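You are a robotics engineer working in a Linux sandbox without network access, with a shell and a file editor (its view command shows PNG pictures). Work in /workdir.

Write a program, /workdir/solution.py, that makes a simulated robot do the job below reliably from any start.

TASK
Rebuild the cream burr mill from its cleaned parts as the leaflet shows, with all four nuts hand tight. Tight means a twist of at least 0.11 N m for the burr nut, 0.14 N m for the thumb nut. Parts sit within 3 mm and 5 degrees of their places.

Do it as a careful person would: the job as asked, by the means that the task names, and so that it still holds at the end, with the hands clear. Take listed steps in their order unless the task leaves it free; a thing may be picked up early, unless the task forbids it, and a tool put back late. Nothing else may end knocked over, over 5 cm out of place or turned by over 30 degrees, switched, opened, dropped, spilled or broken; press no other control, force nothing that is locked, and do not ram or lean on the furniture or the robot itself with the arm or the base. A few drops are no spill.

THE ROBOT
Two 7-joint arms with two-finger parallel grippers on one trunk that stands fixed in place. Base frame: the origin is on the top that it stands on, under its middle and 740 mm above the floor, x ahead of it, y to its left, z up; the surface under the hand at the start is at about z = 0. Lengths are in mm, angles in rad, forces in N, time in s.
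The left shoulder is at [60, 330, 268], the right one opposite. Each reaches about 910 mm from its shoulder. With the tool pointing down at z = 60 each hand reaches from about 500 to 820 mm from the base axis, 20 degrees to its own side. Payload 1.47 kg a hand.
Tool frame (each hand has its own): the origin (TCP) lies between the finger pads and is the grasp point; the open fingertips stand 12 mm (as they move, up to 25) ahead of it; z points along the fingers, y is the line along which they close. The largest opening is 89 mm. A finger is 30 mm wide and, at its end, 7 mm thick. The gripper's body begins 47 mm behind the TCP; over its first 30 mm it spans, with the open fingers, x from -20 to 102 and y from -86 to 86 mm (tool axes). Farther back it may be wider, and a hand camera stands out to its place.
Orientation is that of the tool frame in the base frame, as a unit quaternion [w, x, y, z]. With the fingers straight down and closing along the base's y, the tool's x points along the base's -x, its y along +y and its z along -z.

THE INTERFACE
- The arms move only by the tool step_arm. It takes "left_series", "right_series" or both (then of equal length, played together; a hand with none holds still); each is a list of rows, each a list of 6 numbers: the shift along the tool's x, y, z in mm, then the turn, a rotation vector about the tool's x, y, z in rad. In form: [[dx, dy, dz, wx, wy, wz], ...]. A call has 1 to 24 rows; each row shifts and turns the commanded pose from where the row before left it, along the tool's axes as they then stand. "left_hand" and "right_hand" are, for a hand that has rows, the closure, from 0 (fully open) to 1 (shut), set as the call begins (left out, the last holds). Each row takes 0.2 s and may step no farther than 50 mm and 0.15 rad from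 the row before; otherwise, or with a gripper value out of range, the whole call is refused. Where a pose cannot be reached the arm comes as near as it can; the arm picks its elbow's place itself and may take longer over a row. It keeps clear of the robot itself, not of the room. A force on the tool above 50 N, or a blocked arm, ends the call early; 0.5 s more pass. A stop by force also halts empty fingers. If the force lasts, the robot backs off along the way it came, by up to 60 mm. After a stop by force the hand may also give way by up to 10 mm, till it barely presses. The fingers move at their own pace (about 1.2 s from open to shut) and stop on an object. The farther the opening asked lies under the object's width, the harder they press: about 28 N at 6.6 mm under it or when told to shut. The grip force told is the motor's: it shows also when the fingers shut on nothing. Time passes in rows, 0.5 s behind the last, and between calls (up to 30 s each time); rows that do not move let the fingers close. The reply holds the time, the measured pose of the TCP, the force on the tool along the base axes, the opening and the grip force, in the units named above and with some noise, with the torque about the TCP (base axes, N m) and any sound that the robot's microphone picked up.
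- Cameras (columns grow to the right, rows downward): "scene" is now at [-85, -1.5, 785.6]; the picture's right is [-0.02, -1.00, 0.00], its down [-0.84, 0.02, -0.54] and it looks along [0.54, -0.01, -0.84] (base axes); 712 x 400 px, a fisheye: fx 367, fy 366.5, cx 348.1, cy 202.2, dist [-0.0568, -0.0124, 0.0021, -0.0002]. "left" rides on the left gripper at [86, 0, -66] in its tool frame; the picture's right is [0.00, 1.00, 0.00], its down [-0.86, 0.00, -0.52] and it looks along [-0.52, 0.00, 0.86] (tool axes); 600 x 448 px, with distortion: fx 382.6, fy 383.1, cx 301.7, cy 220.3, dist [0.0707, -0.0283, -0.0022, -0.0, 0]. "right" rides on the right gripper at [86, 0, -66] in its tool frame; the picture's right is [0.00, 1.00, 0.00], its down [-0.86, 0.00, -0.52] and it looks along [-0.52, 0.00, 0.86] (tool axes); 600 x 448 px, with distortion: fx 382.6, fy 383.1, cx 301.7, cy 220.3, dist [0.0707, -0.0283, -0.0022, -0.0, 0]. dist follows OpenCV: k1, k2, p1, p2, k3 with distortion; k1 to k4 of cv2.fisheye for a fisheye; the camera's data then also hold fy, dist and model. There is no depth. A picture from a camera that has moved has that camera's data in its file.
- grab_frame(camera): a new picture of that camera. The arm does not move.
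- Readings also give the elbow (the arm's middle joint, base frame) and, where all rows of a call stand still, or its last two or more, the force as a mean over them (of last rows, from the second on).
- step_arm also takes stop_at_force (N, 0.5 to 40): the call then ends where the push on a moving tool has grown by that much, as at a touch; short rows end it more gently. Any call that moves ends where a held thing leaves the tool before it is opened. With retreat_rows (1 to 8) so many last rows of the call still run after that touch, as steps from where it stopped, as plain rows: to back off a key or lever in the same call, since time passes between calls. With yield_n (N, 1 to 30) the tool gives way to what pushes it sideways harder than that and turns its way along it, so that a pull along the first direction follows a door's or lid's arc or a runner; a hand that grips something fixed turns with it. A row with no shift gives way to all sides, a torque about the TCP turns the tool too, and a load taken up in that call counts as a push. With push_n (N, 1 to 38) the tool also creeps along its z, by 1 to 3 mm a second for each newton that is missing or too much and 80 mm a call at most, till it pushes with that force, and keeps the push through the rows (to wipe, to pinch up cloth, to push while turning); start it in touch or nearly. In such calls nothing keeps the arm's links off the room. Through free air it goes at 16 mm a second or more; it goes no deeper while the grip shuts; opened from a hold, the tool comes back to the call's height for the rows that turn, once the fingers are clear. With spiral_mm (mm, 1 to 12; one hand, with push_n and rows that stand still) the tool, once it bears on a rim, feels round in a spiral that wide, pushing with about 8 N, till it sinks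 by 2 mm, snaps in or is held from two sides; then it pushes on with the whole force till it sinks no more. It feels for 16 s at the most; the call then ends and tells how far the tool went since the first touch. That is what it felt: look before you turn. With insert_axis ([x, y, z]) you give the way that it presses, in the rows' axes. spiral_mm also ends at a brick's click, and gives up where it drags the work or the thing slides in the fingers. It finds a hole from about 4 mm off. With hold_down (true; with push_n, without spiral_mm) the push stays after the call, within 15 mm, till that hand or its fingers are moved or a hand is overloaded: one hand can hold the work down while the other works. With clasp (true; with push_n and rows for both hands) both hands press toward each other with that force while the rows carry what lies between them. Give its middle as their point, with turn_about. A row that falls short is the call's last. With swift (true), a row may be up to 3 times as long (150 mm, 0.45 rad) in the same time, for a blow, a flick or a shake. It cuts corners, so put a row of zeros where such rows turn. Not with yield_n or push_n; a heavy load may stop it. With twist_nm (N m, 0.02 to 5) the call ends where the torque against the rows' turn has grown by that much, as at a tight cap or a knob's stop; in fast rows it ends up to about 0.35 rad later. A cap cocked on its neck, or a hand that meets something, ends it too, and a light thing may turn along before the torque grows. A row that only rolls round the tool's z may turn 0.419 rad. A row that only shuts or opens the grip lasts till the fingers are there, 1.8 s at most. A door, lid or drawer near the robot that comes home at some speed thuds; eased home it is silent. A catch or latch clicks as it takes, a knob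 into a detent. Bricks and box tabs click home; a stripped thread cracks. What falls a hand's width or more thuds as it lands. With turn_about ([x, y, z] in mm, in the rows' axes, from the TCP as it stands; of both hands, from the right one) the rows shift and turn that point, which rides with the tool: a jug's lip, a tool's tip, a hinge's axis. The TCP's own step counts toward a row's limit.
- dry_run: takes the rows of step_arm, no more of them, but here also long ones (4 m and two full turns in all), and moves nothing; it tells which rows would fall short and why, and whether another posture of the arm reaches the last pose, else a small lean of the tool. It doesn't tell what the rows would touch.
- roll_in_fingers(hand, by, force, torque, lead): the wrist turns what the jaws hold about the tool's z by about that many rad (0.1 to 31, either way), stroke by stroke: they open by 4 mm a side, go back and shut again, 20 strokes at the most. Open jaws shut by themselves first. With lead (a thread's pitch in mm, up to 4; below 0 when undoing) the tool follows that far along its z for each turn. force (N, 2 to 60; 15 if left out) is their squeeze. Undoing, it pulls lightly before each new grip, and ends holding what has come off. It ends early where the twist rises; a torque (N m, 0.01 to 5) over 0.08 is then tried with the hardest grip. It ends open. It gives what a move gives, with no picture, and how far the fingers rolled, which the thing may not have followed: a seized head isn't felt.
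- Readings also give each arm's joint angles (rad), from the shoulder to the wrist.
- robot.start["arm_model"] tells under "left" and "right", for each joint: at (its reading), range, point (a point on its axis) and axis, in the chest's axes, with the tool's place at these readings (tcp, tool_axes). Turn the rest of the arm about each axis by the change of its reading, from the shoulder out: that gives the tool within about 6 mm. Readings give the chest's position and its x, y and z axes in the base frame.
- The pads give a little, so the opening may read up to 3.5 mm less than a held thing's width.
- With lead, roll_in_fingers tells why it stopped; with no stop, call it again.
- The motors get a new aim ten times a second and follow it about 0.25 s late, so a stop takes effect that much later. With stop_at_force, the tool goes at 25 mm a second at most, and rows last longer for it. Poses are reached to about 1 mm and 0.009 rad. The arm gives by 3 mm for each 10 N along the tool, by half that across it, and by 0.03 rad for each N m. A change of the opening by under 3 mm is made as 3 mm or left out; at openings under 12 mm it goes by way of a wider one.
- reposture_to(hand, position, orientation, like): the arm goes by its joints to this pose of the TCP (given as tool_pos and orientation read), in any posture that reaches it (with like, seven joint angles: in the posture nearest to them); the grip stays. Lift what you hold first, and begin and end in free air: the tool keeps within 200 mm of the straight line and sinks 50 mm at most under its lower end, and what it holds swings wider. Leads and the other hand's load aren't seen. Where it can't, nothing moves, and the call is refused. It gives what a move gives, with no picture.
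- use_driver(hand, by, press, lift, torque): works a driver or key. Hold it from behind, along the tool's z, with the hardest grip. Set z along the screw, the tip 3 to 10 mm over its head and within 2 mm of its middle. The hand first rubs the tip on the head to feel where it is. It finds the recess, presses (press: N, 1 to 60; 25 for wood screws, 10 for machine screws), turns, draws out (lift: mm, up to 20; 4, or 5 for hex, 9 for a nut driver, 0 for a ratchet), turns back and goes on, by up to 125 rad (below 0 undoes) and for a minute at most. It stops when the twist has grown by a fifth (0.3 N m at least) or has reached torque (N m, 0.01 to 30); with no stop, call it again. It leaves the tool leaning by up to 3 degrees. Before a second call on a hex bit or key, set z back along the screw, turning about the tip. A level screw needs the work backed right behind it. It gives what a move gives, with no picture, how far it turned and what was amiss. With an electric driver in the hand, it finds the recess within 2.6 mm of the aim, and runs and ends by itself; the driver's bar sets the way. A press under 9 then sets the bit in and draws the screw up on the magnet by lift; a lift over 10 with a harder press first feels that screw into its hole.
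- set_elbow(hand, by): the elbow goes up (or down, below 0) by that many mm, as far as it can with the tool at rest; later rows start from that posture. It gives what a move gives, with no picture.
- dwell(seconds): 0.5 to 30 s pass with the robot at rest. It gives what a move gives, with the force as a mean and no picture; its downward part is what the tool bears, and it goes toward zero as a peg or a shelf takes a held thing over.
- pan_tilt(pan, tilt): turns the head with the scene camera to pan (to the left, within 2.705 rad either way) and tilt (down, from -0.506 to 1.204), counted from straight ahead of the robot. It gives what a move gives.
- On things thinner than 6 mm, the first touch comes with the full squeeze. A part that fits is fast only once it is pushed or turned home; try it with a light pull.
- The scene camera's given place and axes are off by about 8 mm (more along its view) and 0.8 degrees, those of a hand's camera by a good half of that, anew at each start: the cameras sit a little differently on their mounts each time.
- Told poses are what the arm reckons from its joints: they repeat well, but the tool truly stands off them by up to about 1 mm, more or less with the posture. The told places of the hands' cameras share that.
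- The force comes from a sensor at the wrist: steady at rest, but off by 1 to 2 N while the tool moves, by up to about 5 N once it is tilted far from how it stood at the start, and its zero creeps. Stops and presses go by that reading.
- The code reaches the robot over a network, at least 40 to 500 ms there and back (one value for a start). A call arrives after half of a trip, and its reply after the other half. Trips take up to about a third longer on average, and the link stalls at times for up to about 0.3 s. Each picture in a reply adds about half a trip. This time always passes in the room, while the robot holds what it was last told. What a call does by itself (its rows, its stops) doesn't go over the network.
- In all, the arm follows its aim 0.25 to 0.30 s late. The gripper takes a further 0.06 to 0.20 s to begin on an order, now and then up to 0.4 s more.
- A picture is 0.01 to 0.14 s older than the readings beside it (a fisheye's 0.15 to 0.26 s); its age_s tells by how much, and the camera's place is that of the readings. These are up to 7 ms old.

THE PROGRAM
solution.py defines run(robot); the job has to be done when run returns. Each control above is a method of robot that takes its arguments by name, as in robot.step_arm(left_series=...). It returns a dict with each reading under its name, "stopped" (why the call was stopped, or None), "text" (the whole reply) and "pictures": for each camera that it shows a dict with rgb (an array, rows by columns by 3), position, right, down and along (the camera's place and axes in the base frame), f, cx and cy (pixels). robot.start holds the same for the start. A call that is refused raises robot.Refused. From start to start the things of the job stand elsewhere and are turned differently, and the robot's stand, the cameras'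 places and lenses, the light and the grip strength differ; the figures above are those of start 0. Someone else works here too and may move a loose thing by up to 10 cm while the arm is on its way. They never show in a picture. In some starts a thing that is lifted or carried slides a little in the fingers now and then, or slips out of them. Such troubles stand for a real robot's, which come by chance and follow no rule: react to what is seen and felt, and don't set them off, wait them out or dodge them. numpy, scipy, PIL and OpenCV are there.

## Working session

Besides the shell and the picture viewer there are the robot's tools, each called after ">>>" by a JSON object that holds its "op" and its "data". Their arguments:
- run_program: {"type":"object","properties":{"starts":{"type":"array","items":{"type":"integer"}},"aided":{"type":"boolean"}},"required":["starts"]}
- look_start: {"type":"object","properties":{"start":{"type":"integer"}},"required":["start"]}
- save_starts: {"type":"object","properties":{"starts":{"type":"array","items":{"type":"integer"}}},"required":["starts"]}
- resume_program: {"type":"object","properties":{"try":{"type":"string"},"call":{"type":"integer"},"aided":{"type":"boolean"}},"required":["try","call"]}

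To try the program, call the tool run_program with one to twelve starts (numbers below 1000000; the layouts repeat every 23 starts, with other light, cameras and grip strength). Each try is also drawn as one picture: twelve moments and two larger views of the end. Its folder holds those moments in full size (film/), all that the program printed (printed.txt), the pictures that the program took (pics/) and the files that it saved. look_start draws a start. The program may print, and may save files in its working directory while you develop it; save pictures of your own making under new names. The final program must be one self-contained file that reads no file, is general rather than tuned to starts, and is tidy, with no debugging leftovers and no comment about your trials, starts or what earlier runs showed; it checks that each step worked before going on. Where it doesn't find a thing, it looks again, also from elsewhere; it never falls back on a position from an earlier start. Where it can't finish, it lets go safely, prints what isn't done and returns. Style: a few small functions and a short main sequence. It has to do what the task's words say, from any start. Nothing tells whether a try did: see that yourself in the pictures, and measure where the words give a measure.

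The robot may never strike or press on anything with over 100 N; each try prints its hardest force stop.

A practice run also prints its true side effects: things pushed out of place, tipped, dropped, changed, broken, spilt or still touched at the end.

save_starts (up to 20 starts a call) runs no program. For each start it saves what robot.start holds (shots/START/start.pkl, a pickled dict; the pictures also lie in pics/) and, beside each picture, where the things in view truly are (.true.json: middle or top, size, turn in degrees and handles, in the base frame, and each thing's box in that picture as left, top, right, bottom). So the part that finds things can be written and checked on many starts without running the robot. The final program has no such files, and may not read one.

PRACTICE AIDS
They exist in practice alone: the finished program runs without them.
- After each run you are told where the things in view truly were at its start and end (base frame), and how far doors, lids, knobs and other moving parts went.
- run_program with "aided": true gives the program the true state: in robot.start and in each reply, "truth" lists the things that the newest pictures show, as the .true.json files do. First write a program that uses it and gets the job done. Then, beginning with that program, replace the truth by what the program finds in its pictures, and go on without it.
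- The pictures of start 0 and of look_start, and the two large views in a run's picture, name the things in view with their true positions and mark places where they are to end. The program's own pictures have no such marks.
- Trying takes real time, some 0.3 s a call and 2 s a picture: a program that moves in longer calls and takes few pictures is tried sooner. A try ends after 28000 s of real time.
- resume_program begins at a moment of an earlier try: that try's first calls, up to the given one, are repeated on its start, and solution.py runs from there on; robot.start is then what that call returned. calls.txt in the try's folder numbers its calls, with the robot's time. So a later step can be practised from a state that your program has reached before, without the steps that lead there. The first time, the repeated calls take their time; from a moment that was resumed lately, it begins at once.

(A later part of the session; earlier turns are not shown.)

```bash
cd /workdir; cat src/a_head.py src/b_arm.py src/c_parts.py
```

```text
"""Rebuilds the burr mill from its parts, in the leaflet's order.

Lengths are in mm, angles in rad, forces in N.  The mill's own frame has its
origin on the table under the shaft, and its front (cup and chute) toward -y.
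"""
from collections import Counter
from contextlib import contextmanager, suppress
from copy import copy
from dataclasses import dataclass, field, replace
from functools import cached_property

import cv2
import numpy as np
from scipy.ndimage import map_coordinates
from scipy.optimize import least_squares, linear_sum_assignment
from scipy.spatial import ConvexHull
from scipy.spatial.distance import cdist
from scipy.spatial.transform import Rotation

PI = np.pi
UP = np.array([0.0, 0.0, 1.0])
HANDS = ("left", "right")


class Trouble(Exception):
    """A step did not work; the caller may try it another way."""


class Blocked(Trouble):
    """The arm did not get where it was to go."""


class Refusal(Blocked):
    """The robot did not take a call."""


def wrap(angle):
    return (angle + PI) % (2 * PI) - PI


def unit(v):
    return v / (np.linalg.norm(v, axis=-1, keepdims=True) + 1e-12)


def turn(axis, angle):
    """Rotation matrices about the x (0), y (1) or z (2) axis."""
    i, j = (axis + 1) % 3, (axis + 2) % 3
    m = np.zeros(np.shape(angle) + (3, 3))
    m[..., axis, axis] = 1
    m[..., i, i] = m[..., j, j] = np.cos(angle)
    m[..., j, i] = np.sin(angle)
    m[..., i, j] = -np.sin(angle)
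    return m


def apply(m, v):
    return (m @ np.asarray(v, float)[..., None])[..., 0]


def downward(yaw, pitch=0.0):
    """Tool axes with the fingers down and the camera on the side opposite to yaw."""
    return turn(2, yaw) @ turn(1, -pitch) @ np.diag([-1.0, 1.0, -1.0])


# ---------------------------------------------------------------- the arms' geometry
# Given for the right arm with all joints at zero, from its shoulder; the left one is its mirror image.

SHOULDER = {"left": np.array([60.0, 330.0, 268.0]), "right": np.array([60.0, -330.0, 268.0])}
MIRROR = {"left": np.array([1.0, -1.0, 1.0]), "right": np.ones(3)}
ELBOW, WRIST, TCP = np.array([[52.5, 0, 293], [-25, 0, 635.5], [-101, 0, 882.3]])
JOINT_AT = [np.zeros(3)] * 3 + [ELBOW, WRIST, WRIST, TCP]
TOOL_AXES = np.diag([-1.0, -1.0, 1.0])
LOWEST = np.array([-3.054, -2.024, -3.054, -0.052, -3.054, -1.658, -3.054])
HIGHEST = np.array([3.054, 2.059, 3.054, 3.159, 3.054, 3.106, 3.054])
LINK_CAPSULES = [  # link, one end, other end, radius
    (0, (0, 0, -250), (0, 0, -10), 49), (1, (0, 30, 0), (0, 60, 0), 47),
    (2, (0, 76, -8), (0, 76, 122), 48), (2, (0, 35, 122), (0, -8, 122), 48), (2, (0, 0, 155), (0, 0, 190), 46),
    (3, (15, 15, 220), (52, 30, 293), 46), (3, (52, -5, 293), (52, -70, 293), 45),
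    (4, (30, -75, 320), (-25, -75, 385), 42), (4, (-25, -35, 385), (-25, 0, 385), 44),
    (4, (-25, 0, 420), (-25, 0, 500), 44), (5, (-25, -20, 530), (-25, -55, 570), 34),
    (5, (-25, -55, 605), (-25, -55, 640), 36), (6, (-25, -20, 635), (-25, 45, 635), 39),
    (6, (-63, 0, 642), (-101, 0, 630), 41), (6, (-101, 0, 660), (-101, 0, 720), 42)]
HAND_CAPSULES = [  # in the tool frame: body, motor box, camera and its stalk
    ((3, 18, -130), (3, 18, -66), 36), ((3, -18, -130), (3, -18, -66), 36), ((-42, 0, -104), (-42, 0, -84), 22),
    ((45, 0, -114), (70, 0, -94), 13), ((93, 0, -75), (93, 0, -75), 23)]
POST_CAPSULES = [((0, 0, 10), (0, 0, 25), 53), ((-35, 0, 62), (35, 0, 62), 30), ((5, 0, 110), (-170, 0, 730), 22),
                 ((-150, 0, 790), (-150, 0, 790), 110)] + [((-98, y, 92), (64, y, 92), 14) for y in (-18, 0, 18)]


def beads(a, b, radius):
    """A capsule as a row of balls (x, y, z, radius)."""
    count = int(np.ceil(np.linalg.norm(np.subtract(a, b)) / (0.85 * radius))) + 1
    return np.c_[np.linspace(a, b, count), np.full(count, radius)]


FLANGES = [(x + 50 * np.cos(a), y + 50 * np.sin(a), 2, 16) for x, y, _ in SHOULDER.values() for a in np.arange(20) * PI / 10]
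FIXED = np.vstack([beads(*c) for c in POST_CAPSULES] + [FLANGES])
EYE, EYE_TILT = np.array([86.0, 0.0, -66.0]), 0.543  # the hand camera in the tool frame


def fingertip(gap):
    """How far the fingertips stand ahead of the TCP at this opening."""
    return np.sqrt(55.0 ** 2 - (gap / 2 - 9) ** 2) - 31.0


def body(gap, load=None):
    """The arm as balls: their link, their place with all joints at zero, and their radius."""
    tip, hand = fingertip(gap), [beads(*c) for c in HAND_CAPSULES]
    for side in (-1, 1):
        hand += [beads((x, side * (gap / 2 + 5), tip - 9), (x, side * (gap / 2 + 8), -20), 10) for x in (-8, 8)]
        hand.append(beads((0, side * (gap / 2 + 15), -35), (0, side * (gap / 2 + 24), -60), 20))
    hand = np.vstack(hand + ([] if load is None else [load]))
    hand[:, :3] = TCP + hand[:, :3] @ TOOL_AXES
    balls = np.vstack([np.insert(beads(*c[1:]), 0, c[0], 1) for c in LINK_CAPSULES] + [np.insert(hand, 0, 7, 1)])
    return balls[:, 0].astype(int), balls[:, 1:4], balls[:, 4]


def link_frames(q):
    """Rotation and shift of links 0 to 7 for the postures q (n by 7)."""
    rot, shift = [np.tile(np.eye(3), (len(q), 1, 1))], [np.zeros((len(q), 3))]
    for i, point in enumerate(JOINT_AT):
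        rot.append(rot[-1] @ turn(2 - i % 2, q[:, i]))
        shift.append(shift[-1] + apply(rot[-2] - rot[-1], point))
    return np.stack(rot, 1), np.stack(shift, 1)


def place_balls(hand, q, links, points):
    rot, shift = link_frames(q)
    return (apply(rot[:, links], points) + shift[:, links]) * MIRROR[hand] + SHOULDER[hand]


def tool_pose(hand, q):
    rot, shift = (x[0, 7] for x in link_frames(q[None]))
    m = MIRROR[hand]
    return (rot @ TCP + shift) * m + SHOULDER[hand], rot @ TOOL_AXES * np.outer(m, m)


SWINGS = np.r_[0, np.outer([0.05, 0.1, 0.17, 0.25, 0.35, 0.5, 0.7], [1, -1]).ravel()]


def postures(hand, position, axes):
    """Joint angles (poses, ways, 7) for tool poses; nan where a way has no solution.

    The spare freedom is the wrist's swing out of the arm's upright plane; with it fixed the rest is closed form.
    """
    m = MIRROR[hand]
    p = ((position - SHOULDER[hand]) * m).reshape(-1, 1, 3)
    r7 = (axes * np.outer(m, m) @ TOOL_AXES).reshape(-1, 1, 3, 3)
    across = apply(np.swapaxes(r7, -1, -2), np.cross(UP, p))
    q7 = wrap(np.arctan2(across[..., 0], across[..., 1]) + SWINGS)
    r6 = r7 @ turn(2, -q7)
    wrist = p + apply(r6, WRIST - TCP)
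    fore = WRIST - ELBOW
    a, b, u = np.linalg.norm(ELBOW), np.linalg.norm(fore), unit(wrist)
    ways = []
    with np.errstate(invalid="ignore", divide="ignore"):
        q4 = np.arccos(ELBOW @ fore / a / b) + np.arccos(((wrist ** 2).sum(-1) - a * a - b * b) / (2 * a * b))
        bend = turn(1, q4)
        w = unit(ELBOW + apply(bend, fore))
        cos_fore, cos_pin = (bend[..., 2] * w).sum(-1), (r6[..., 1] * u).sum(-1)
        n, pin = unit(bend[..., 2] - cos_fore[..., None] * w), unit(r6[..., 1] - cos_pin[..., None] * u)
        swivel = np.arccos(-cos_fore * cos_pin / np.sqrt((1 - cos_fore ** 2) * (1 - cos_pin ** 2)))[..., None]
        for side in (1, -1):
            v = np.cos(swivel) * pin + side * np.sin(swivel) * np.cross(u, pin)
            r3 = np.stack([u, v, np.cross(u, v)], -1) @ np.stack([w, n, np.cross(w, n)], -2)
            rest = np.swapaxes(r3 @ bend, -1, -2) @ r6
            q5 = np.arctan2(-rest[..., 0, 1], rest[..., 1, 1])
            q6 = wrap(np.arctan2(-rest[..., 2, 0], rest[..., 2, 2]) - 0.7) + 0.7
            q3 = np.arctan2(r3[..., 2, 1], -r3[..., 2, 0])
            for q3 in (wrap(2 * q3) / 2, wrap(wrap(2 * q3) / 2 + PI)):
                r2 = r3 @ turn(2, -q3)
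                q1, q2 = np.arctan2(-r2[..., 0, 1], r2[..., 1, 1]), np.arctan2(-r2[..., 2, 0], r2[..., 2, 2])
                ways.append(np.stack([q1, q2, q3, q4, q5, q6, q7], -1))
    return np.concatenate(ways, 1)


def joint_room(q):
    """The least distance of any joint from its stops."""
    return np.nan_to_num(np.minimum(q - LOWEST, HIGHEST - q).min(-1), nan=-1.0)


def wrist_out(q):
    """How far the wrist stands from the base's axis."""
    rot, shift = link_frames(np.nan_to_num(q.reshape(-1, 7)))
    return np.linalg.norm((rot[:, 4] @ WRIST + shift[:, 4])[:, :2], axis=1).reshape(q.shape[:-1])


def ordinary(q):
    """Whether postures have the elbow up and the wrist bent the usual way; in others the robot picks its own."""
    return ((joint_room(q) > 0.05) & (np.abs(q[..., 2]) < 0.9) & (np.abs(q[..., 4]) < 0.8)
            & (q[..., 1] > -1.2) & (q[..., 5] > 0.25) & (wrist_out(q) > 100))


# ---------------------------------------------------------------- the parts and their places

CIRCLE = turn(2, np.arange(36) * PI / 18)[:, :, 0]
LYING = np.roll(np.eye(3), 1, 0)  # axes of a prism that runs along x, with its outline given in y and z


def strung(starts, ends, spacing):
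    """Evenly spaced points along a row of lines, and the lines' direction at each."""
    reach = np.r_[0, np.cumsum(np.linalg.norm(ends - starts, axis=1))]
    marks = np.arange(spacing / 2, reach[-1], spacing)
    line = np.searchsorted(reach, marks) - 1
    along = unit(ends - starts)[line]
    return starts[line] + (marks - reach[line])[:, None] * along, along


class Prism:
    """The hull of circles round some corners, drawn up from low to high.

    Its radius, and that of a hole through it, may be given as a pair: at the foot and at the top.
    """

    def __init__(self, radius, low, high, hole=0.0, corners=((0, 0),), axes=np.eye(3)):
        self.heights, self.holes, self.axes = np.array([low, high]), np.broadcast_to(hole, 2), axes
        self.middle = np.r_[np.mean(corners, 0), 0]
        rims = [(np.insert(np.array(corners, float), 2, z, 1)[:, None] + r * CIRCLE).reshape(-1, 3)
                for r, z in zip(np.broadcast_to(radius, 2), self.heights)]
        self.foot, self.top = (rim[ConvexHull(rims[0][:, :2]).vertices] @ axes.T for rim in rims)
        self.corners = np.vstack([self.foot, self.top])
        along = unit(np.roll(self.foot, -1, 0) - self.foot)
        self.sharp = (along * np.roll(along, 1, 0)).sum(1) < 0.95
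        self.normals = np.vstack([unit(np.cross(along, self.top - self.foot)), -axes[:, 2], axes[:, 2]])
        self.offsets = (self.corners @ self.normals.T).max(0)
        bores = [(self.middle + z * UP + r * CIRCLE) @ axes.T for r, z in zip(self.holes, self.heights) if r]
        self.rims = [self.foot, self.top] + bores * (3 if 3 < self.holes[1] < 5 else 1)  # a dark bore shows best of all

    def edges(self, eye, spacing):
        """Points and directions of its rims, of its sharp sides and of those that the eye's rays graze."""
        facing = (self.normals @ eye > self.offsets)[:-2]
        sides = self.sharp | (facing != np.roll(facing, 1))
        return strung(np.vstack(self.rims + [self.foot[sides]]),
                      np.vstack([np.roll(rim, -1, 0) for rim in self.rims] + [self.top[sides]]), spacing)

    def hides(self, points, eye, skin=0.25):
        rays = eye - points
        toward = rays @ self.normals.T + 1e-9
        meet = (self.offsets - skin - points @ self.normals.T) / toward
        enter, leave = np.where(toward < 0, meet, 0).max(1, initial=0), np.where(toward > 0, meet, 1).min(1, initial=1)
        ends = (points + np.stack([enter, leave])[..., None] * rays) @ self.axes - self.middle
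        in_hole = np.hypot(ends[..., 0], ends[..., 1]) < np.interp(ends[..., 2], self.heights, self.holes) + skin
        return (enter < leave) & ~in_hole.all(0)


def slab(half_x, near, far, low, high, corner=0.0):
    return Prism(corner, low, high, 0, [(x * (half_x - corner), y) for x in (-1, 1) for y in (near + corner, far - corner)])


@dataclass(frozen=True, eq=False)
class Kind:
    """A part's shape, and where the fingers take it: how far apart, and with their tips how high over its foot."""
    name: str
    radius: float
    height: float
    prisms: list
    colour: tuple = ()  # its blueness, greenness and brightness against the table's
    width: float = 0.0
    tips: float = 0.0
    alike: int = 24  # the number of its turns that are as good as each other


STUD_ANGLES = np.radians([90, 210, 330])
STUDS = [(44 * np.cos(a), 44 * np.sin(a)) for a in STUD_ANGLES]
MILL = Kind("mill", 62, 171, [
    slab(61.9, -130.3, 63.9, 0, 12.4, 16.7), slab(55.9, -55.9, 57.9, 12.4, 124.6, 14.2),
    Prism(30.3, 124.6, 140.3, 27.7), Prism(4, 124.6, 171), *(Prism(3, 124.6, 158, 0, [at]) for at in STUDS),
    Prism(31, 12.4, 17.8, 28.5, [(0, -94.2)])], alike=1)
LEAFLET = Kind("leaflet", 210, 265, [Prism(0, -210, 210, 0, [(-96, 0), (97, 0), (57, 265)], LYING)], alike=1)
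CUP = Kind("dosing cup", 27, 52, [Prism(27, 0, 52, 24.1)], (-0.22, 0, 0.08), 54, 40)
CHUTE = Kind("chute", 27, 34, [
    slab(16, 19.2, 23.2, 0, 34),
    Prism(0, -11, 11, 0, [(-22.8, 0), (-4, 0), (19.2, 10), (19.2, 32), (1.2, 28), (-22.8, 12)], LYING)],
    (-0.96, -0.36, -0.47), 22, 12, alike=1)
SWEEPER = Kind("sweeper wheel", 24.5, 14, [Prism(24.5, 0, 2.8), Prism(8.9, 2.8, 14, 4.2)], (-0.26, 0, 0.19), 17.5, 8.5)
CONE = Kind("cone burr", 16, 20, [Prism((16.2, 10.3), 0, 20, 4.3)], (-0.09, 0, -0.32), 32, 1.8)
BURR_NUT = Kind("burr nut", 10.5, 17, [Prism(10.5, 0, 15), Prism((10.5, 9.1), 15, 17)], (-0.83, -0.31, -0.43), 20.7, 6)
SPACER = Kind("spacer", 7, 16, [Prism(6.8, 0, 16, 4.2)], (-0.62, 0.11, -0.3), 13, 5)
CARRIER = Kind("burr carrier", 53, 16, [
    Prism(33.7, 0, 5.7, 20), Prism(29, 5.7, 16, 24.6), *(Prism(9.2, 0, 5.7, 3.5, [at]) for at in STUDS)],
    (-0.09, 0, -0.62), 58, 7.5, alike=3)
THUMB_NUT = Kind("thumb nut", 11, 25, [Prism(7.8, 0, 13.5, 2), Prism(10.8, 13.5, 25, 2)], (-0.18, 0, 0.1), 22, 17)
RING_BURR = Kind("ring burr", 24.5, 22, [Prism(24.4, 0, 22, (17.5, 21))], (-0.05, 0, -0.39), 49, 14.5)
TUBE = Kind("bean tube", 29, 70, [Prism(29, 0, 10.5, 26), Prism(29, 10.5, 70, 26)], (-0.14, 0, -0.42), 57.5, 40)
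STOPPER = Kind("stopper", 29, 30, [
    Prism(24.5, 0, 8.7), Prism(29.2, 8.7, 15), Prism((29.2, 28.1), 15, 16), Prism(10, 16, 28.2), Prism((10, 7.9), 28.2, 30)],
    (-0.47, -0.04, -0.5), 20, 19)


def block(middle, yaw, half, top, corner=0.0):
    """Something that stands on the table: a rectangle with round corners, up to a height."""
    return [*middle[:2], yaw, half[0] - corner, half[1] - corner, corner, top]


@dataclass(eq=False)
class Thing:
    """A thing in the room; its place is the middle of its foot."""
    kind: Kind
    place: np.ndarray
    axes: np.ndarray = field(default_factory=lambda: np.eye(3))

    @property
    def yaw(self):
        return np.arctan2(self.axes[1, 0], self.axes[0, 0])

    @property
    def tilt(self):
        return np.arccos(min(self.axes[2, 2], 1))

    @property
    def middle(self):
        return self.at((0, 0, self.kind.height / 2))

    def moved(self, by):
        """A copy, shifted along and turned about its own axes."""
        return Thing(self.kind, self.at(by[:3]), self.axes @ Rotation.from_rotvec(by[3:]).as_matrix())

    def turned(self, angle):
        return self.moved((0, 0, 0, 0, 0, angle))

    def at(self, points):
        return self.place + np.asarray(points, float) @ self.axes.T

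    def hides(self, points, eye):
        """Whether it stands between these points and the eye."""
        points, eye = (points - self.place) @ self.axes, (eye - self.place) @ self.axes
        return np.any([prism.hides(points, eye) for prism in self.kind.prisms], 0)

    def edges(self, eye, fineness=1.0):
        """Points and directions, in its own frame, of the edges that show from the eye."""
        spacing = fineness * (1.5 + self.kind.radius / 25)
        edges = [prism.edges((eye - self.place) @ self.axes, spacing) for prism in self.kind.prisms]
        points, along = (np.vstack(x) for x in zip(*edges))
        shown = ~self.hides(self.at(points), eye)
        return points[shown], along[shown]

    def blocks(self):
        if self.kind is MILL:
            return [block(self.at((0, -33, 0)), self.yaw, (62, 97), 18, 16),
                    block(self.at((0, -3, 0)), self.yaw, (56, 61), 125, 14), block(self.place, 0, (47, 47), 171, 47)]
        if self.kind is LEAFLET:
            return [block(self.at((0, (y + 97) / 2, 0)), self.yaw, (210, (97 - y) / 2), min(265, 1.75 * (y + 112)))
                    for y in range(-96, 50, 16)]
        radius = self.kind.radius
        return [block(self.place, 0, (radius, radius), self.place[2] + self.kind.height, radius)]


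def blocks_of(things):
    return [b for thing in things for b in thing.blocks()]


def apart(a, b):
    return np.linalg.norm((a.place - b.place)[:2])


@dataclass(frozen=True)
class Hold:
    """How the tool stands on a part: its turn about the part's axis, the part's offset along its x, and its lean."""
    yaw: float = 0.0
    offset: float = 0.0
    pitch: float = 0.0
    turns: tuple = tuple(np.arange(24) * PI / 12)  # of the part in its seat, that leave room for the fingers

    def grip(self, kind):
        """The part in the tool's frame."""
        axes, sine = downward(self.yaw, self.pitch).T, np.sin(self.pitch)
        between_tips = np.array([self.offset, 0, fingertip(kind.width)])
        return Thing(kind, between_tips - axes[:, 2] * (kind.tips + 15 * abs(sine) - self.offset * sine), axes)


def tool_for(thing, grip):
    """The tool's position and axes with which a gripped part stands as this thing does."""
    axes = thing.axes @ grip.axes.T
    return thing.place - axes @ grip.place, axes


def shifted(yaw, offset, turns):
    """The two holds that close across a direction, with the fingers shifted along it."""
    return Hold(yaw, offset, 0.0, turns), Hold(yaw + PI, -offset, 0.0, turns)


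@dataclass(frozen=True, eq=False)
class Step:
    """A part's seat in the mill's frame, and the holds with which it can be put there."""
    kind: Kind
    seat: tuple
    entry: float  # the height of its foot where it meets what guides it
    holds: tuple = (Hold(),)
    twist: float = 0.0  # that a nut needs to be tight, in N m
    lead: float = 0.0  # of a nut's thread
    thread: float = 0.0  # how far a nut has to be screwed down
    guide: Kind = None  # for a wide, close fit: the part that it slides into or over
    press: tuple = ()  # for a push fit: the fingers' gap to press it home, and the height over its foot where they bear

    @property
    def rest(self):
        """The height of its foot where it sinks no more without being turned."""
        return self.seat[2] + self.thread

    def seated(self, mill):
        return Thing(self.kind, mill.at(self.seat), mill.axes)


THIRDS = (0.0, 2 * PI / 3, -2 * PI / 3)
STEPS = [
    Step(CUP, (0, -94.2, 14.0), 18, (Hold(PI / 2, turns=(0.0, -0.15, 0.15, -0.3, 0.3)),)),
    Step(CHUTE, (0, -79.6, 76.5), 102, (Hold(PI / 2, -3.5, 0.0, (0.0,)), Hold(-PI / 2, 3.5, -0.15, (0.0,)))),
    Step(SWEEPER, (0, 0, 124.6), 171),
    Step(CONE, (0, 0, 138.6), 171),
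    Step(BURR_NUT, (0, 0, 158.6), 171, twist=0.11, lead=1.25, thread=7.9),
    *(Step(SPACER, (*stud, 124.6), 158, shifted(angle, 5.5, (0.0, -0.25, 0.25))) for stud, angle in zip(STUDS, STUD_ANGLES)),
    Step(CARRIER, (0, 0, 140.6), 176, shifted(PI / 2, 3.0, THIRDS)),
    *(Step(THUMB_NUT, (*stud, 146.6), 158, twist=0.14, lead=0.8, thread=3.0) for stud in STUDS),
    Step(RING_BURR, (0, 0, 146.6), 176, shifted(PI / 2, 7.5, THIRDS), guide=CARRIER),
    Step(TUBE, (0, 0, 156.6), 176, guide=RING_BURR, press=(51, 70)),
    Step(STOPPER, (0, 0, 218.6), 227, guide=TUBE, press=(30, 16))]
```

```bash
cd /workdir; cat src/d_pic.py src/e_room.py src/f_bot.py
```

```text
# ---------------------------------------------------------------- pictures

def squared_slopes(image):
    """The colours' squared gradient: its size, and its two parts at twice its angle."""
    x, y = (cv2.Sobel(image, -1, *order) / 8 for order in ((1, 0), (0, 1)))
    return np.stack([x * x + y * y, x * x - y * y, 2 * x * y], -1).sum(2)


class Picture:
    """A camera picture with its lens and place; mount corrects the told place (shift, rotation vector)."""

    def __init__(self, data, mount):
        self.data, self.mount, self.rgb = data, mount, data["rgb"]
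        self.screens = []  # things that may stand before what is looked for
        self.soft = cv2.GaussianBlur(self.rgb.astype(np.float32), (0, 0), 0.8)
        u, _, v = np.linalg.svd(np.array([data["right"], data["down"], data["along"]]).T)
        self.told_axes, self.told_place = u @ v, np.array(data["position"], float)

    def camera(self, mount=None):
        mount = self.mount if mount is None else mount
        return (self.told_place + self.told_axes @ mount[:3],
                self.told_axes @ Rotation.from_rotvec(mount[3:]).as_matrix())

    def project(self, points, mount=None):
        """Pixel positions of base-frame points; far outside the picture for those not ahead of the lens."""
        place, axes = self.camera(mount)
        x, y, z = np.moveaxis((points - place) @ axes, -1, 0)
        k, r = self.data["dist"], np.hypot(x, y) + 1e-9
        angle = np.arctan2(r, z)
        if self.data["model"] == "fisheye":
            scale = angle * np.polyval([k[3], k[2], k[1], k[0], 1], angle ** 2) / r
            x, y = (np.where(angle < 1.2, v * scale, -10.0) for v in (x, y))
        else:
            x, y = (v / np.maximum(z, r / 10) for v in (x, y))
            r2 = np.minimum(x * x + y * y, 1.3)
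            scale = np.polyval([k[4], k[1], k[0], 1], r2)
            x, y = (x * scale + 2 * k[2] * x * y + k[3] * (r2 + 2 * x * x),
                    y * scale + 2 * k[3] * x * y + k[2] * (r2 + 2 * y * y))
        return np.stack([x * self.data["f"] + self.data["cx"], y * self.data["fy"] + self.data["cy"]], -1)

    def rays(self, uv):
        """The directions in which a hand camera looks at these pixel positions."""
        lens = np.array([[self.data["f"], 0, self.data["cx"]], [0, self.data["fy"], self.data["cy"]], [0, 0, 1]])
        flat = cv2.undistortPoints(np.reshape(uv, (-1, 1, 2)).astype(float), lens, np.array(self.data["dist"]))
        return unit(np.insert(flat.reshape(np.shape(uv)), 2, 1, -1) @ self.camera()[1].T)

    def onto_level(self, uv, z):
        place, rays = self.camera()[0], self.rays(uv)
        return place + rays * (z - place[2]) / np.minimum(rays[..., 2:], -1e-3)

    def mapped(self, test):
        """A mask from a test of pixel positions that is made on every fourth of them."""
        rows, columns = self.rgb.shape[:2]
        uv = np.stack(np.meshgrid(np.arange(1.5, columns, 4), np.arange(1.5, rows, 4)), -1)
        return cv2.resize(test(uv).astype(np.float32), (columns, rows)) > 0.1

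    def behind(self, balls, rim=8.0):
        offsets = balls[:, :3] - self.camera()[0]
        grazing = np.sqrt(np.maximum((offsets ** 2).sum(1) - (balls[:, 3] + rim) ** 2, 1))
        return self.mapped(lambda uv: (self.rays(uv) @ offsets.T > grazing).any(-1))

    @cached_property
    def blind(self):
        """Where something stands in the way."""
        return np.zeros(self.rgb.shape[:2], bool)

    @cached_property
    def slopes(self):
        return squared_slopes(self.soft)

    @cached_property
    def faint(self):
        """The squared gradient that grain and soft shadows may have."""
        return 9 * np.median(self.slopes[..., 0]) + (0.022 * (self.soft.mean(-1) + 25)) ** 2

    @cached_property
    def ridges(self):
        """The slopes, scaled to about 1 on a sharp edge and falling off fast beside it."""
        return self.slopes[..., 1:] / (cv2.dilate(self.slopes[..., 0], np.ones((3, 3))) + self.faint)[..., None]

    def sharp(self):
        """Where there are edges that blurring would weaken, as it does not those of shadows."""
        blurred = squared_slopes(cv2.GaussianBlur(self.soft, (0, 0), 2.5))[..., 0]
        return self.slopes[..., 0] > 0.7 * self.faint + 2 * blurred

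    def covered(self, things, rim=0):
        """Where these things show in the picture."""
        mask = np.zeros(self.rgb.shape[:2], np.uint8)
        for thing in things:
            for prism in thing.kind.prisms:
                uv = self.project(thing.at(prism.corners))
                cv2.fillConvexPoly(mask, cv2.convexHull(np.round(uv).astype(np.int32)), 1)
        return grown(mask, rim) if rim else mask > 0

    def shows(self, uv):
        """Whether these pixel positions lie in the picture and not where it is blind."""
        clear = np.pad(~self.blind[3:-3, 3:-3], 3).view(np.uint8)
        flat = np.reshape(uv, (-1, *np.shape(uv)[-2:]) if np.ndim(uv) > 1 else (1, 1, 2)).astype(np.float32)
        return cv2.remap(clear, flat, None, cv2.INTER_NEAREST).reshape(np.shape(uv)[:-1]) > 0

    def sample(self, uv, image=None):
        """The image at pixel positions given as a 2-D array of them."""
        return cv2.remap(self.soft if image is None else image, uv.astype(np.float32), None, cv2.INTER_LINEAR,
                         borderMode=cv2.BORDER_REPLICATE)


def level_grid(middle, half, step, z=0.0):
    """Points of a square on a level plane; the first index runs along x."""
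    ticks = np.arange(-half, half + step / 2, step)
    x, y = np.meshgrid(middle[0] + ticks, middle[1] + ticks, indexing="ij")
    return np.stack([x, y, np.full_like(x, z)], -1)


def opened(mask, size):
    return cv2.morphologyEx(mask.astype(np.uint8), cv2.MORPH_OPEN, np.ones((size, size), np.uint8)) > 0


def distance_to(mask):
    return cv2.distanceTransform((mask == 0).astype(np.uint8), cv2.DIST_L2, 5)


def grown(mask, rim):
    return distance_to(mask) <= rim


def patches(mask):
    """The connected patches of a mask, largest first."""
    count, labels, stats, _ = cv2.connectedComponentsWithStats(mask.astype(np.uint8), connectivity=4)
    return [labels == i for i in 1 + np.argsort(-stats[1:, cv2.CC_STAT_AREA])]


def enclosing_box(points):
    """Middle, turn and half sizes of the smallest rectangle round the points, its long side first."""
    middle, size, degrees = cv2.minAreaRect(np.ascontiguousarray(points[:, :2], np.float32))
    return np.array(middle), np.radians(degrees) + (PI / 2 if size[0] < size[1] else 0), np.sort(size)[::-1] / 2


def tint(rgb):
    """Blueness and greenness: what is left of a colour without its brightness."""
    red, green, blue = np.moveaxis(np.log(rgb + 8.0), -1, 0)
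    return np.stack([blue - red, green - (red + blue) / 2], -1)


def table_tint(tints):
    """The tint of the table, the bluest of the large things in view."""
    return np.median(tints[tints[:, 0] >= np.percentile(tints[:, 0], 60)], 0)


def mostly(pictures, masks, grid):
    """The grid points that lie in the mask in most of the pictures that show them."""
    votes = np.zeros(grid.shape[:2])
    for picture, mask in zip(pictures, masks):
        uv = picture.project(grid)
        votes += picture.shows(uv) * (picture.sample(uv, mask.astype(np.float32)) - 0.5)
    return votes > 0


def find_table(pictures):
    """The table's middle, turn and half sizes, and points of the dark floor that shows round it."""
    top, floor = level_grid((200, 0), 1400, 10), level_grid((0, 0), 1600, 20, -740.0)
    tints, lights = [tint(p.soft) for p in pictures], [p.soft.max(-1) for p in pictures]
    ahead = [p.project(level_grid((220, 0), 200, 10)) for p in pictures]
    colour = table_tint(np.vstack([p.sample(uv, t)[p.shows(uv)] for p, uv, t in zip(pictures, ahead, tints)]))
    blue = [(np.abs(t - colour) < (0.11, 0.045)).all(-1) & (v > 30) & (v < 235) for t, v in zip(tints, lights)]
    pieces = patches(opened(mostly(pictures, blue, top), 4))
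    table = top[np.any([p for p in pieces if p.sum() > 0.15 * pieces[0].sum()], 0)]
    dark = mostly(pictures, [v < 0.25 * np.percentile(v, 90) for v in lights], floor)
    return *enclosing_box(table), floor[opened(dark, 15) & patches(dark)[0]]


# ---------------------------------------------------------------- the room and the ways through it

BASES = [block(shoulder, 0, (radius, radius), top, radius)  # the robot keeps its hands this far from the arms' bases
         for shoulder in SHOULDER.values() for radius, top in ((86, 60), (69, 240))]


def block_distance(points, blocks):
    x, y, yaw, half_x, half_y, corner, top = np.array(blocks, float).reshape(-1, 7).T
    dx, dy = points[..., 0, None] - x, points[..., 1, None] - y
    along = np.abs(dx * np.cos(yaw) + dy * np.sin(yaw)) - half_x
    across = np.abs(dy * np.cos(yaw) - dx * np.sin(yaw)) - half_y
    beside = np.hypot(np.maximum(along, 0), np.maximum(across, 0)) - corner
    return np.hypot(np.maximum(beside, 0), np.maximum(points[..., 2, None] - top, 0)).min(-1, initial=1e3)


class Room:
    """The table, with a wall on each side where no floor shows.  Beside it all below TALL counts as taken."""
    TALL = 300.0

    def __init__(self, pictures):
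        middle, self.yaw, self.half, floor = find_table(pictures)
        self.middle = np.r_[middle, 0]
        self.unknown = 270.0  # things up to this height may stand anywhere until they have been found
        bases, floor = self.local(np.array(list(SHOULDER.values()))), self.local(floor)
        self.low, self.high = (
            sign * np.where((sign * floor > self.half + 500).sum(0) > 100, self.half + 400,
                            np.maximum(self.half - 10, (sign * bases).max(0) + 215)) for sign in (-1, 1))

    def local(self, points):
        return ((points - self.middle) @ turn(2, self.yaw))[..., :2]

    def inside_edge(self, points):
        return (self.half - np.abs(self.local(points))).min(-1)

    def inside_walls(self, points):
        return np.minimum(self.local(points) - self.low, self.high - self.local(points)).min(-1)


@dataclass
class Space:
    """Tells how far an arm in given postures keeps from the room, the things in it and the robot."""
    hand: str
    shape: tuple
    room: Room
    robot_balls: np.ndarray
    blocks: list
    arm_blocks: list = field(default_factory=list)  # these only the arm has to avoid, not the hand

    def clearance(self, q, hand_low=False):
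        links, points, radius = self.shape
        balls = place_balls(self.hand, q, links, points)
        out, links, radius = balls[:, links >= 2], links[links >= 2], radius[links >= 2]
        height = out[..., 2]
        robot = cdist(out.reshape(-1, 3), self.robot_balls[:, :3]) - self.robot_balls[:, 3]
        gaps = [self.room.inside_walls(out), robot.min(-1).reshape(height.shape), block_distance(out, self.blocks),
                np.where(links < 7, block_distance(out, self.arm_blocks), 1e3),
                np.where(links > 4, block_distance(out, BASES), 1e3),
                np.where(links > 2, np.maximum(self.room.inside_edge(out) + 90, height - Room.TALL), 1e3),
                np.where((links == 2) | (links == 7) & hand_low, 1e3, height - self.room.unknown)]
        return np.minimum((np.min(gaps, 0) - radius).min(1), self.self_clearance(balls))

    def self_clearance(self, balls):
        links, _, radius = self.shape
        apart = links[:, None] - links[None]
        i, j = np.nonzero((apart >= 4) | (apart == 3) & (links[:, None] == 7))
        return (np.linalg.norm(balls[:, i] - balls[:, j], axis=-1) - radius[i] - radius[j]).min(1) + 8

    def is_free(self, a, b, margin):
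        """Whether the straight way between two postures keeps the margin; near its ends, as much as they do."""
        length = joint_distance(a, b)
        for count in (7, 3 + int(length / 0.04)):
            steps = np.linspace(0, 1, count)
            way = a + steps[:, None] * (b - a)
            clear = np.minimum(self.clearance(way), wrist_out(way) - 50)
            needed = np.minimum(clear[0] + 60 * length * steps, clear[-1] + 60 * length * (1 - steps)) - 3
            if (clear < np.minimum(needed, margin)).any():
                return False
        return True

    def detours(self, start, goal, rng, tilt, margin):
        """Free postures to go by, the nearest first; without tilt the hand points as it does at the ends."""
        via = start + rng.random((600, 1)) * (goal - start)
        via[::3, 0], via[1::3, 0] = start[0], goal[0]
        shift = rng.normal(size=(600, 3)) * rng.uniform(0.1, 1.0, (600, 1)) * (0.4, 1.0, 1.0)
        via[:, [0, 1, 3]] += shift
        via[:, 5] -= shift[:, 1] + shift[:, 2]
        via += tilt * (0.5 * rng.normal(size=via.shape) * (1, 1, 0.3, 1, 0.3, 1, 1)
                       + rng.random((600, 1)) * (REST - via) * (0, 1, 1, 1, 1, 1, 0))
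        via = via[ordinary(via)]
        via = rng.permutation(via[self.clearance(via) > margin + 5])[:120]
        return via[np.argsort(joint_distance(start, via) + joint_distance(via, goal))]

    def route(self, start, goal, rng, margin=25.0):
        """Postures from start to goal with free straight ways between them."""
        if self.is_free(start, goal, margin):
            return [start, goal]
        trees = [[start]], [[goal]]
        for tilt in (0.0, 0.0, 0.3, 0.6, 1.0, 1.0, 1.0):
            for q in self.detours(start, goal, rng, tilt, margin):
                ways = []
                for tree in trees:
                    tried = tree[:1] + sorted(tree[1:], key=lambda way: joint_distance(way[-1], q))[:2]
                    ways.append(next((way for way in tried if self.is_free(way[-1], q, margin)), None))
                    if ways[-1]:
                        tree.append(ways[-1] + [q])
                if all(ways):
                    return self.shortened(ways[0] + [q] + ways[1][::-1], margin)
        raise Blocked("no free way for the arm")

    def shortened(self, path, margin):
        if len(path) < 3:
            return path
        far = next(k for k in range(len(path) - 1, 0, -1) if k == 1 or self.is_free(path[0], path[k], margin))
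        return path[:1] + self.shortened(path[far:], margin)


REST = np.array([0.0, -0.45, 0.0, 1.1, 0.0, 0.6, 0.0])  # raised over its base, out of the other arm's way


def joint_distance(a, b):
    return np.linalg.norm((a - b) * (1.0, 1.0, 0.8, 0.8, 0.5, 0.5, 0.2), axis=-1)


# ---------------------------------------------------------------- the robot

class Bot:
    """The robot's controls, its newest readings and what is known of the things round it."""

    def __init__(self, robot):
        self.robot, self.now, self.rng = robot, dict(robot.start), np.random.default_rng(0)
        self.mount = {hand: np.zeros(6) for hand in HANDS}
        self.grips = dict.fromkeys(HANDS)  # what each hand holds, in its tool frame
        self.shunned = {hand: [] for hand in HANDS}  # postures from which a hand did not get to its work
        self.room = self.leaflet = self.mill = None
        self.last_seen = np.zeros(3)  # where the part in work last stood on the table
        self.loose, self.done = [], []  # the parts on the table, and the steps whose parts are on the mill

    @property
    def mounted(self):
        return [step.seated(self.mill) for step in self.done]

    @property
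    def things(self):
        return [thing for thing in (self.leaflet, self.mill) if thing] + self.mounted + self.loose

    def held(self, hand):
        (position, axes), grip = self.pose(hand), self.grips[hand]
        return Thing(grip.kind, position + axes @ grip.place, axes @ grip.axes)

    def holds(self, hand, thing):
        """Notes that the hand has this thing where it now stands."""
        position, axes = self.pose(hand)
        self.grips[hand] = Thing(thing.kind, (thing.place - position) @ axes, axes.T @ thing.axes)

    def call(self, control, **arguments):
        try:
            reply = getattr(self.robot, control)(**arguments)
        except self.robot.Refused as refusal:
            raise Refusal(f"{control} was refused: {refusal}") from None
        if control != "dry_run":
            self.now.update(reply)
        return reply

    def look(self, camera):
        data = self.call("grab_frame", camera=camera)["pictures"][camera]
        if camera not in HANDS:
            return Picture(data, np.zeros(6))
        robot = np.vstack([self.balls(camera, 6), self.balls(other_hand(camera)), FIXED])
        return HandPicture(data, self.mount[camera], camera, fingers(*self.pose(camera), self.gap(camera)), robot)

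    def balls(self, hand, last_link=7, posture=None):
        links, points, radius = body(self.gap(hand))
        q = self.joints(hand) if posture is None else posture
        return np.c_[place_balls(hand, q[None], links, points)[0], radius][links <= last_link]

    def pose(self, hand):
        w, x, y, z = self.now[f"{hand}_orientation"]
        return np.array(self.now[f"{hand}_tool_pos"]), Rotation.from_quat([x, y, z, w]).as_matrix()

    def joints(self, hand):
        return np.array(self.now[f"{hand}_joint angles"])

    def gap(self, hand):
        return self.now[f"{hand}_finger_gap"]

    def follow(self, hand, poses, **options):
        """Moves the tool through poses, a row for each; returns why it stopped early, if it did."""
        poses = [self.pose(hand)] + poses
        rows = [np.r_[(b - a) @ axes, Rotation.from_matrix(axes.T @ then).as_rotvec()].tolist()
                for (a, axes), (b, then) in zip(poses, poses[1:])]
        for first in range(0, len(rows), 24):
            stopped = self.call("step_arm", **{f"{hand}_series": rows[first:first + 24]}, **options)["stopped"]
            if stopped:
                return stopped
        return None

    def slide(self, hand, position, axes=None, step=20.0, **options):
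        """Moves the tool along a straight line, by steps of this length at most."""
        here, now = self.pose(hand)
        spin = np.zeros(3) if axes is None else Rotation.from_matrix(now.T @ axes).as_rotvec()
        count = int(np.ceil(max(np.linalg.norm(position - here) / step, np.linalg.norm(spin) / 0.12, 1)))
        return self.follow(hand, [(here + share * (position - here), now @ Rotation.from_rotvec(share * spin).as_matrix())
                                  for share in np.arange(1, count + 1) / count], **options)

    def settle(self, hand, position, axes):
        """Brings the tool to a pose through what should be free air."""
        for _ in range(2):
            if self.slide(hand, position, axes, step=10, stop_at_force=6):
                raise Blocked("the hand met something")
            miss = np.linalg.norm(self.pose(hand)[0] - position)
            if miss < 0.9:
                return
        if miss > 2.5:
            raise Blocked("the hand does not get there")

    def grip(self, hand, gap):
        if abs(gap - self.gap(hand)) > 1:
            self.call("step_arm", **{f"{hand}_series": [[0.0] * 6], f"{hand}_hand": float(np.clip(1 - gap / 89, 0, 1))})

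    def space(self, hand, gap=None, touching=(), parked=False):
        """The room for one arm; its hand may come close to the things that it is to be touching."""
        other, grip = other_hand(hand), self.grips[hand]
        load = grip and [[*grip.middle, np.hypot(grip.kind.radius, grip.kind.height / 2)]]
        robot = np.vstack([self.balls(other, posture=self.rest(other) if parked else None) + (0, 0, 0, 5), FIXED])
        others = [thing for thing in self.things if all(apart(thing, t) > 1 for t in touching)]
        return Space(hand, body(self.gap(hand) if gap is None else gap, load), self.room, robot,
                     blocks_of(others), blocks_of(touching))

    def rest(self, hand):
        toward = (self.room.middle - SHOULDER[hand]) * MIRROR[hand]
        return np.r_[np.arctan2(toward[1], toward[0]), REST[1:]]

    def reposture(self, hand, q):
        position, axes = tool_pose(hand, q)
        return self.call("reposture_to", hand=hand, position=position.tolist(), like=q.tolist(),
                         orientation=np.roll(Rotation.from_matrix(axes).as_quat(), 1).tolist())["stopped"]

    def glide(self, hand, goal):
        """Goes slowly to a posture near by; the robot keeps the tool's way but picks the elbow's itself."""
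        start = self.joints(hand)
        (a, now), (b, then) = tool_pose(hand, start), tool_pose(hand, goal)
        count = int(max(np.linalg.norm(b - a) / 18, Rotation.from_matrix(now.T @ then).magnitude() / 0.1)) + 1
        return self.follow(hand, [tool_pose(hand, q) for q in np.linspace(start, goal, count + 1)[1:]])

    def stretch(self, hand, q):
        """One stretch of a way: briskly with an empty hand, slowly with a part in it."""
        carrying = self.grips[hand] is not None
        stopped = carrying and self.glide(hand, q)
        if not stopped and (not carrying or joint_distance(self.joints(hand), q) > 0.2):
            try:
                stopped = self.reposture(hand, q)
            except Refusal:
                stopped = self.glide(hand, q)
        if stopped or joint_distance(self.joints(hand), q) > 0.9:
            raise Blocked(f"the arm did not keep to its way ({stopped})")

    def travel(self, hand, goal):
        """Takes the arm to a posture, in stretches so short that it keeps to the planned way."""
        path = self.space(hand).route(self.joints(hand), goal, self.rng)
        for a, b in zip(path, path[1:]):
            for q in np.linspace(a, b, int(joint_distance(a, b) / (0.3 if self.grips[hand] else 0.7)) + 2)[1:]:
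                self.stretch(hand, q)

    def park(self, hand):
        if joint_distance(self.joints(hand), self.rest(hand)) > 0.4:
            self.travel(hand, self.rest(hand))


def other_hand(hand):
    return HANDS[hand == "left"]


def best_posture(space, positions, axes, near, shunned, margin, extra=0.0):
    """Picks among ways to go through a few poses (options by poses): its cost, its index and the first posture."""
    options, poses = positions.shape[:2]
    axes = np.broadcast_to(axes, (options, poses, 3, 3))
    q = postures(space.hand, positions, axes).reshape(options, poses, -1, 7).swapaxes(1, 2)
    stops = joint_room(q).min(-1)
    usable = ordinary(q).all(-1) & (np.nan_to_num(np.abs(np.diff(q, axis=2)), nan=9).max((2, 3), initial=0) < 0.9)
    for posture in shunned:
        usable &= np.linalg.norm((q[:, :, 0] - posture) * (1, 2, 0, 2, 0, 2, 0.5), axis=-1) > 0.45
    odd = np.abs(q[..., 2]).max(-1) + np.abs(q[..., 4]).max(-1)
    cost = odd + 0.25 * joint_distance(q[:, :, 0], near) + 2 * np.maximum(0.3 - stops, 0)
    cost += 3 * np.maximum(0.85 - q[..., 3], 0).max(-1) + np.reshape(extra, (-1, 1))
    order = np.argsort(np.where(usable, cost, np.inf), axis=None)[:usable.sum()]
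    best = (np.inf, None, None)
    for batch in np.split(order, np.arange(100, len(order), 100)):
        option, way = np.unravel_index(batch, cost.shape)
        if not len(batch) or cost[option[0], way[0]] > best[0]:
            break
        clear = space.clearance(q[option, way].reshape(-1, 7), hand_low=True).reshape(-1, poses).min(1)
        total = np.where(clear >= margin, cost[option, way] + 0.06 * np.maximum(margin + 22 - clear, 0), np.inf)
        k = np.argmin(total)
        if total[k] < best[0]:
            best = (total[k], option[k], q[option[k], way[k], 0])
    return best
```

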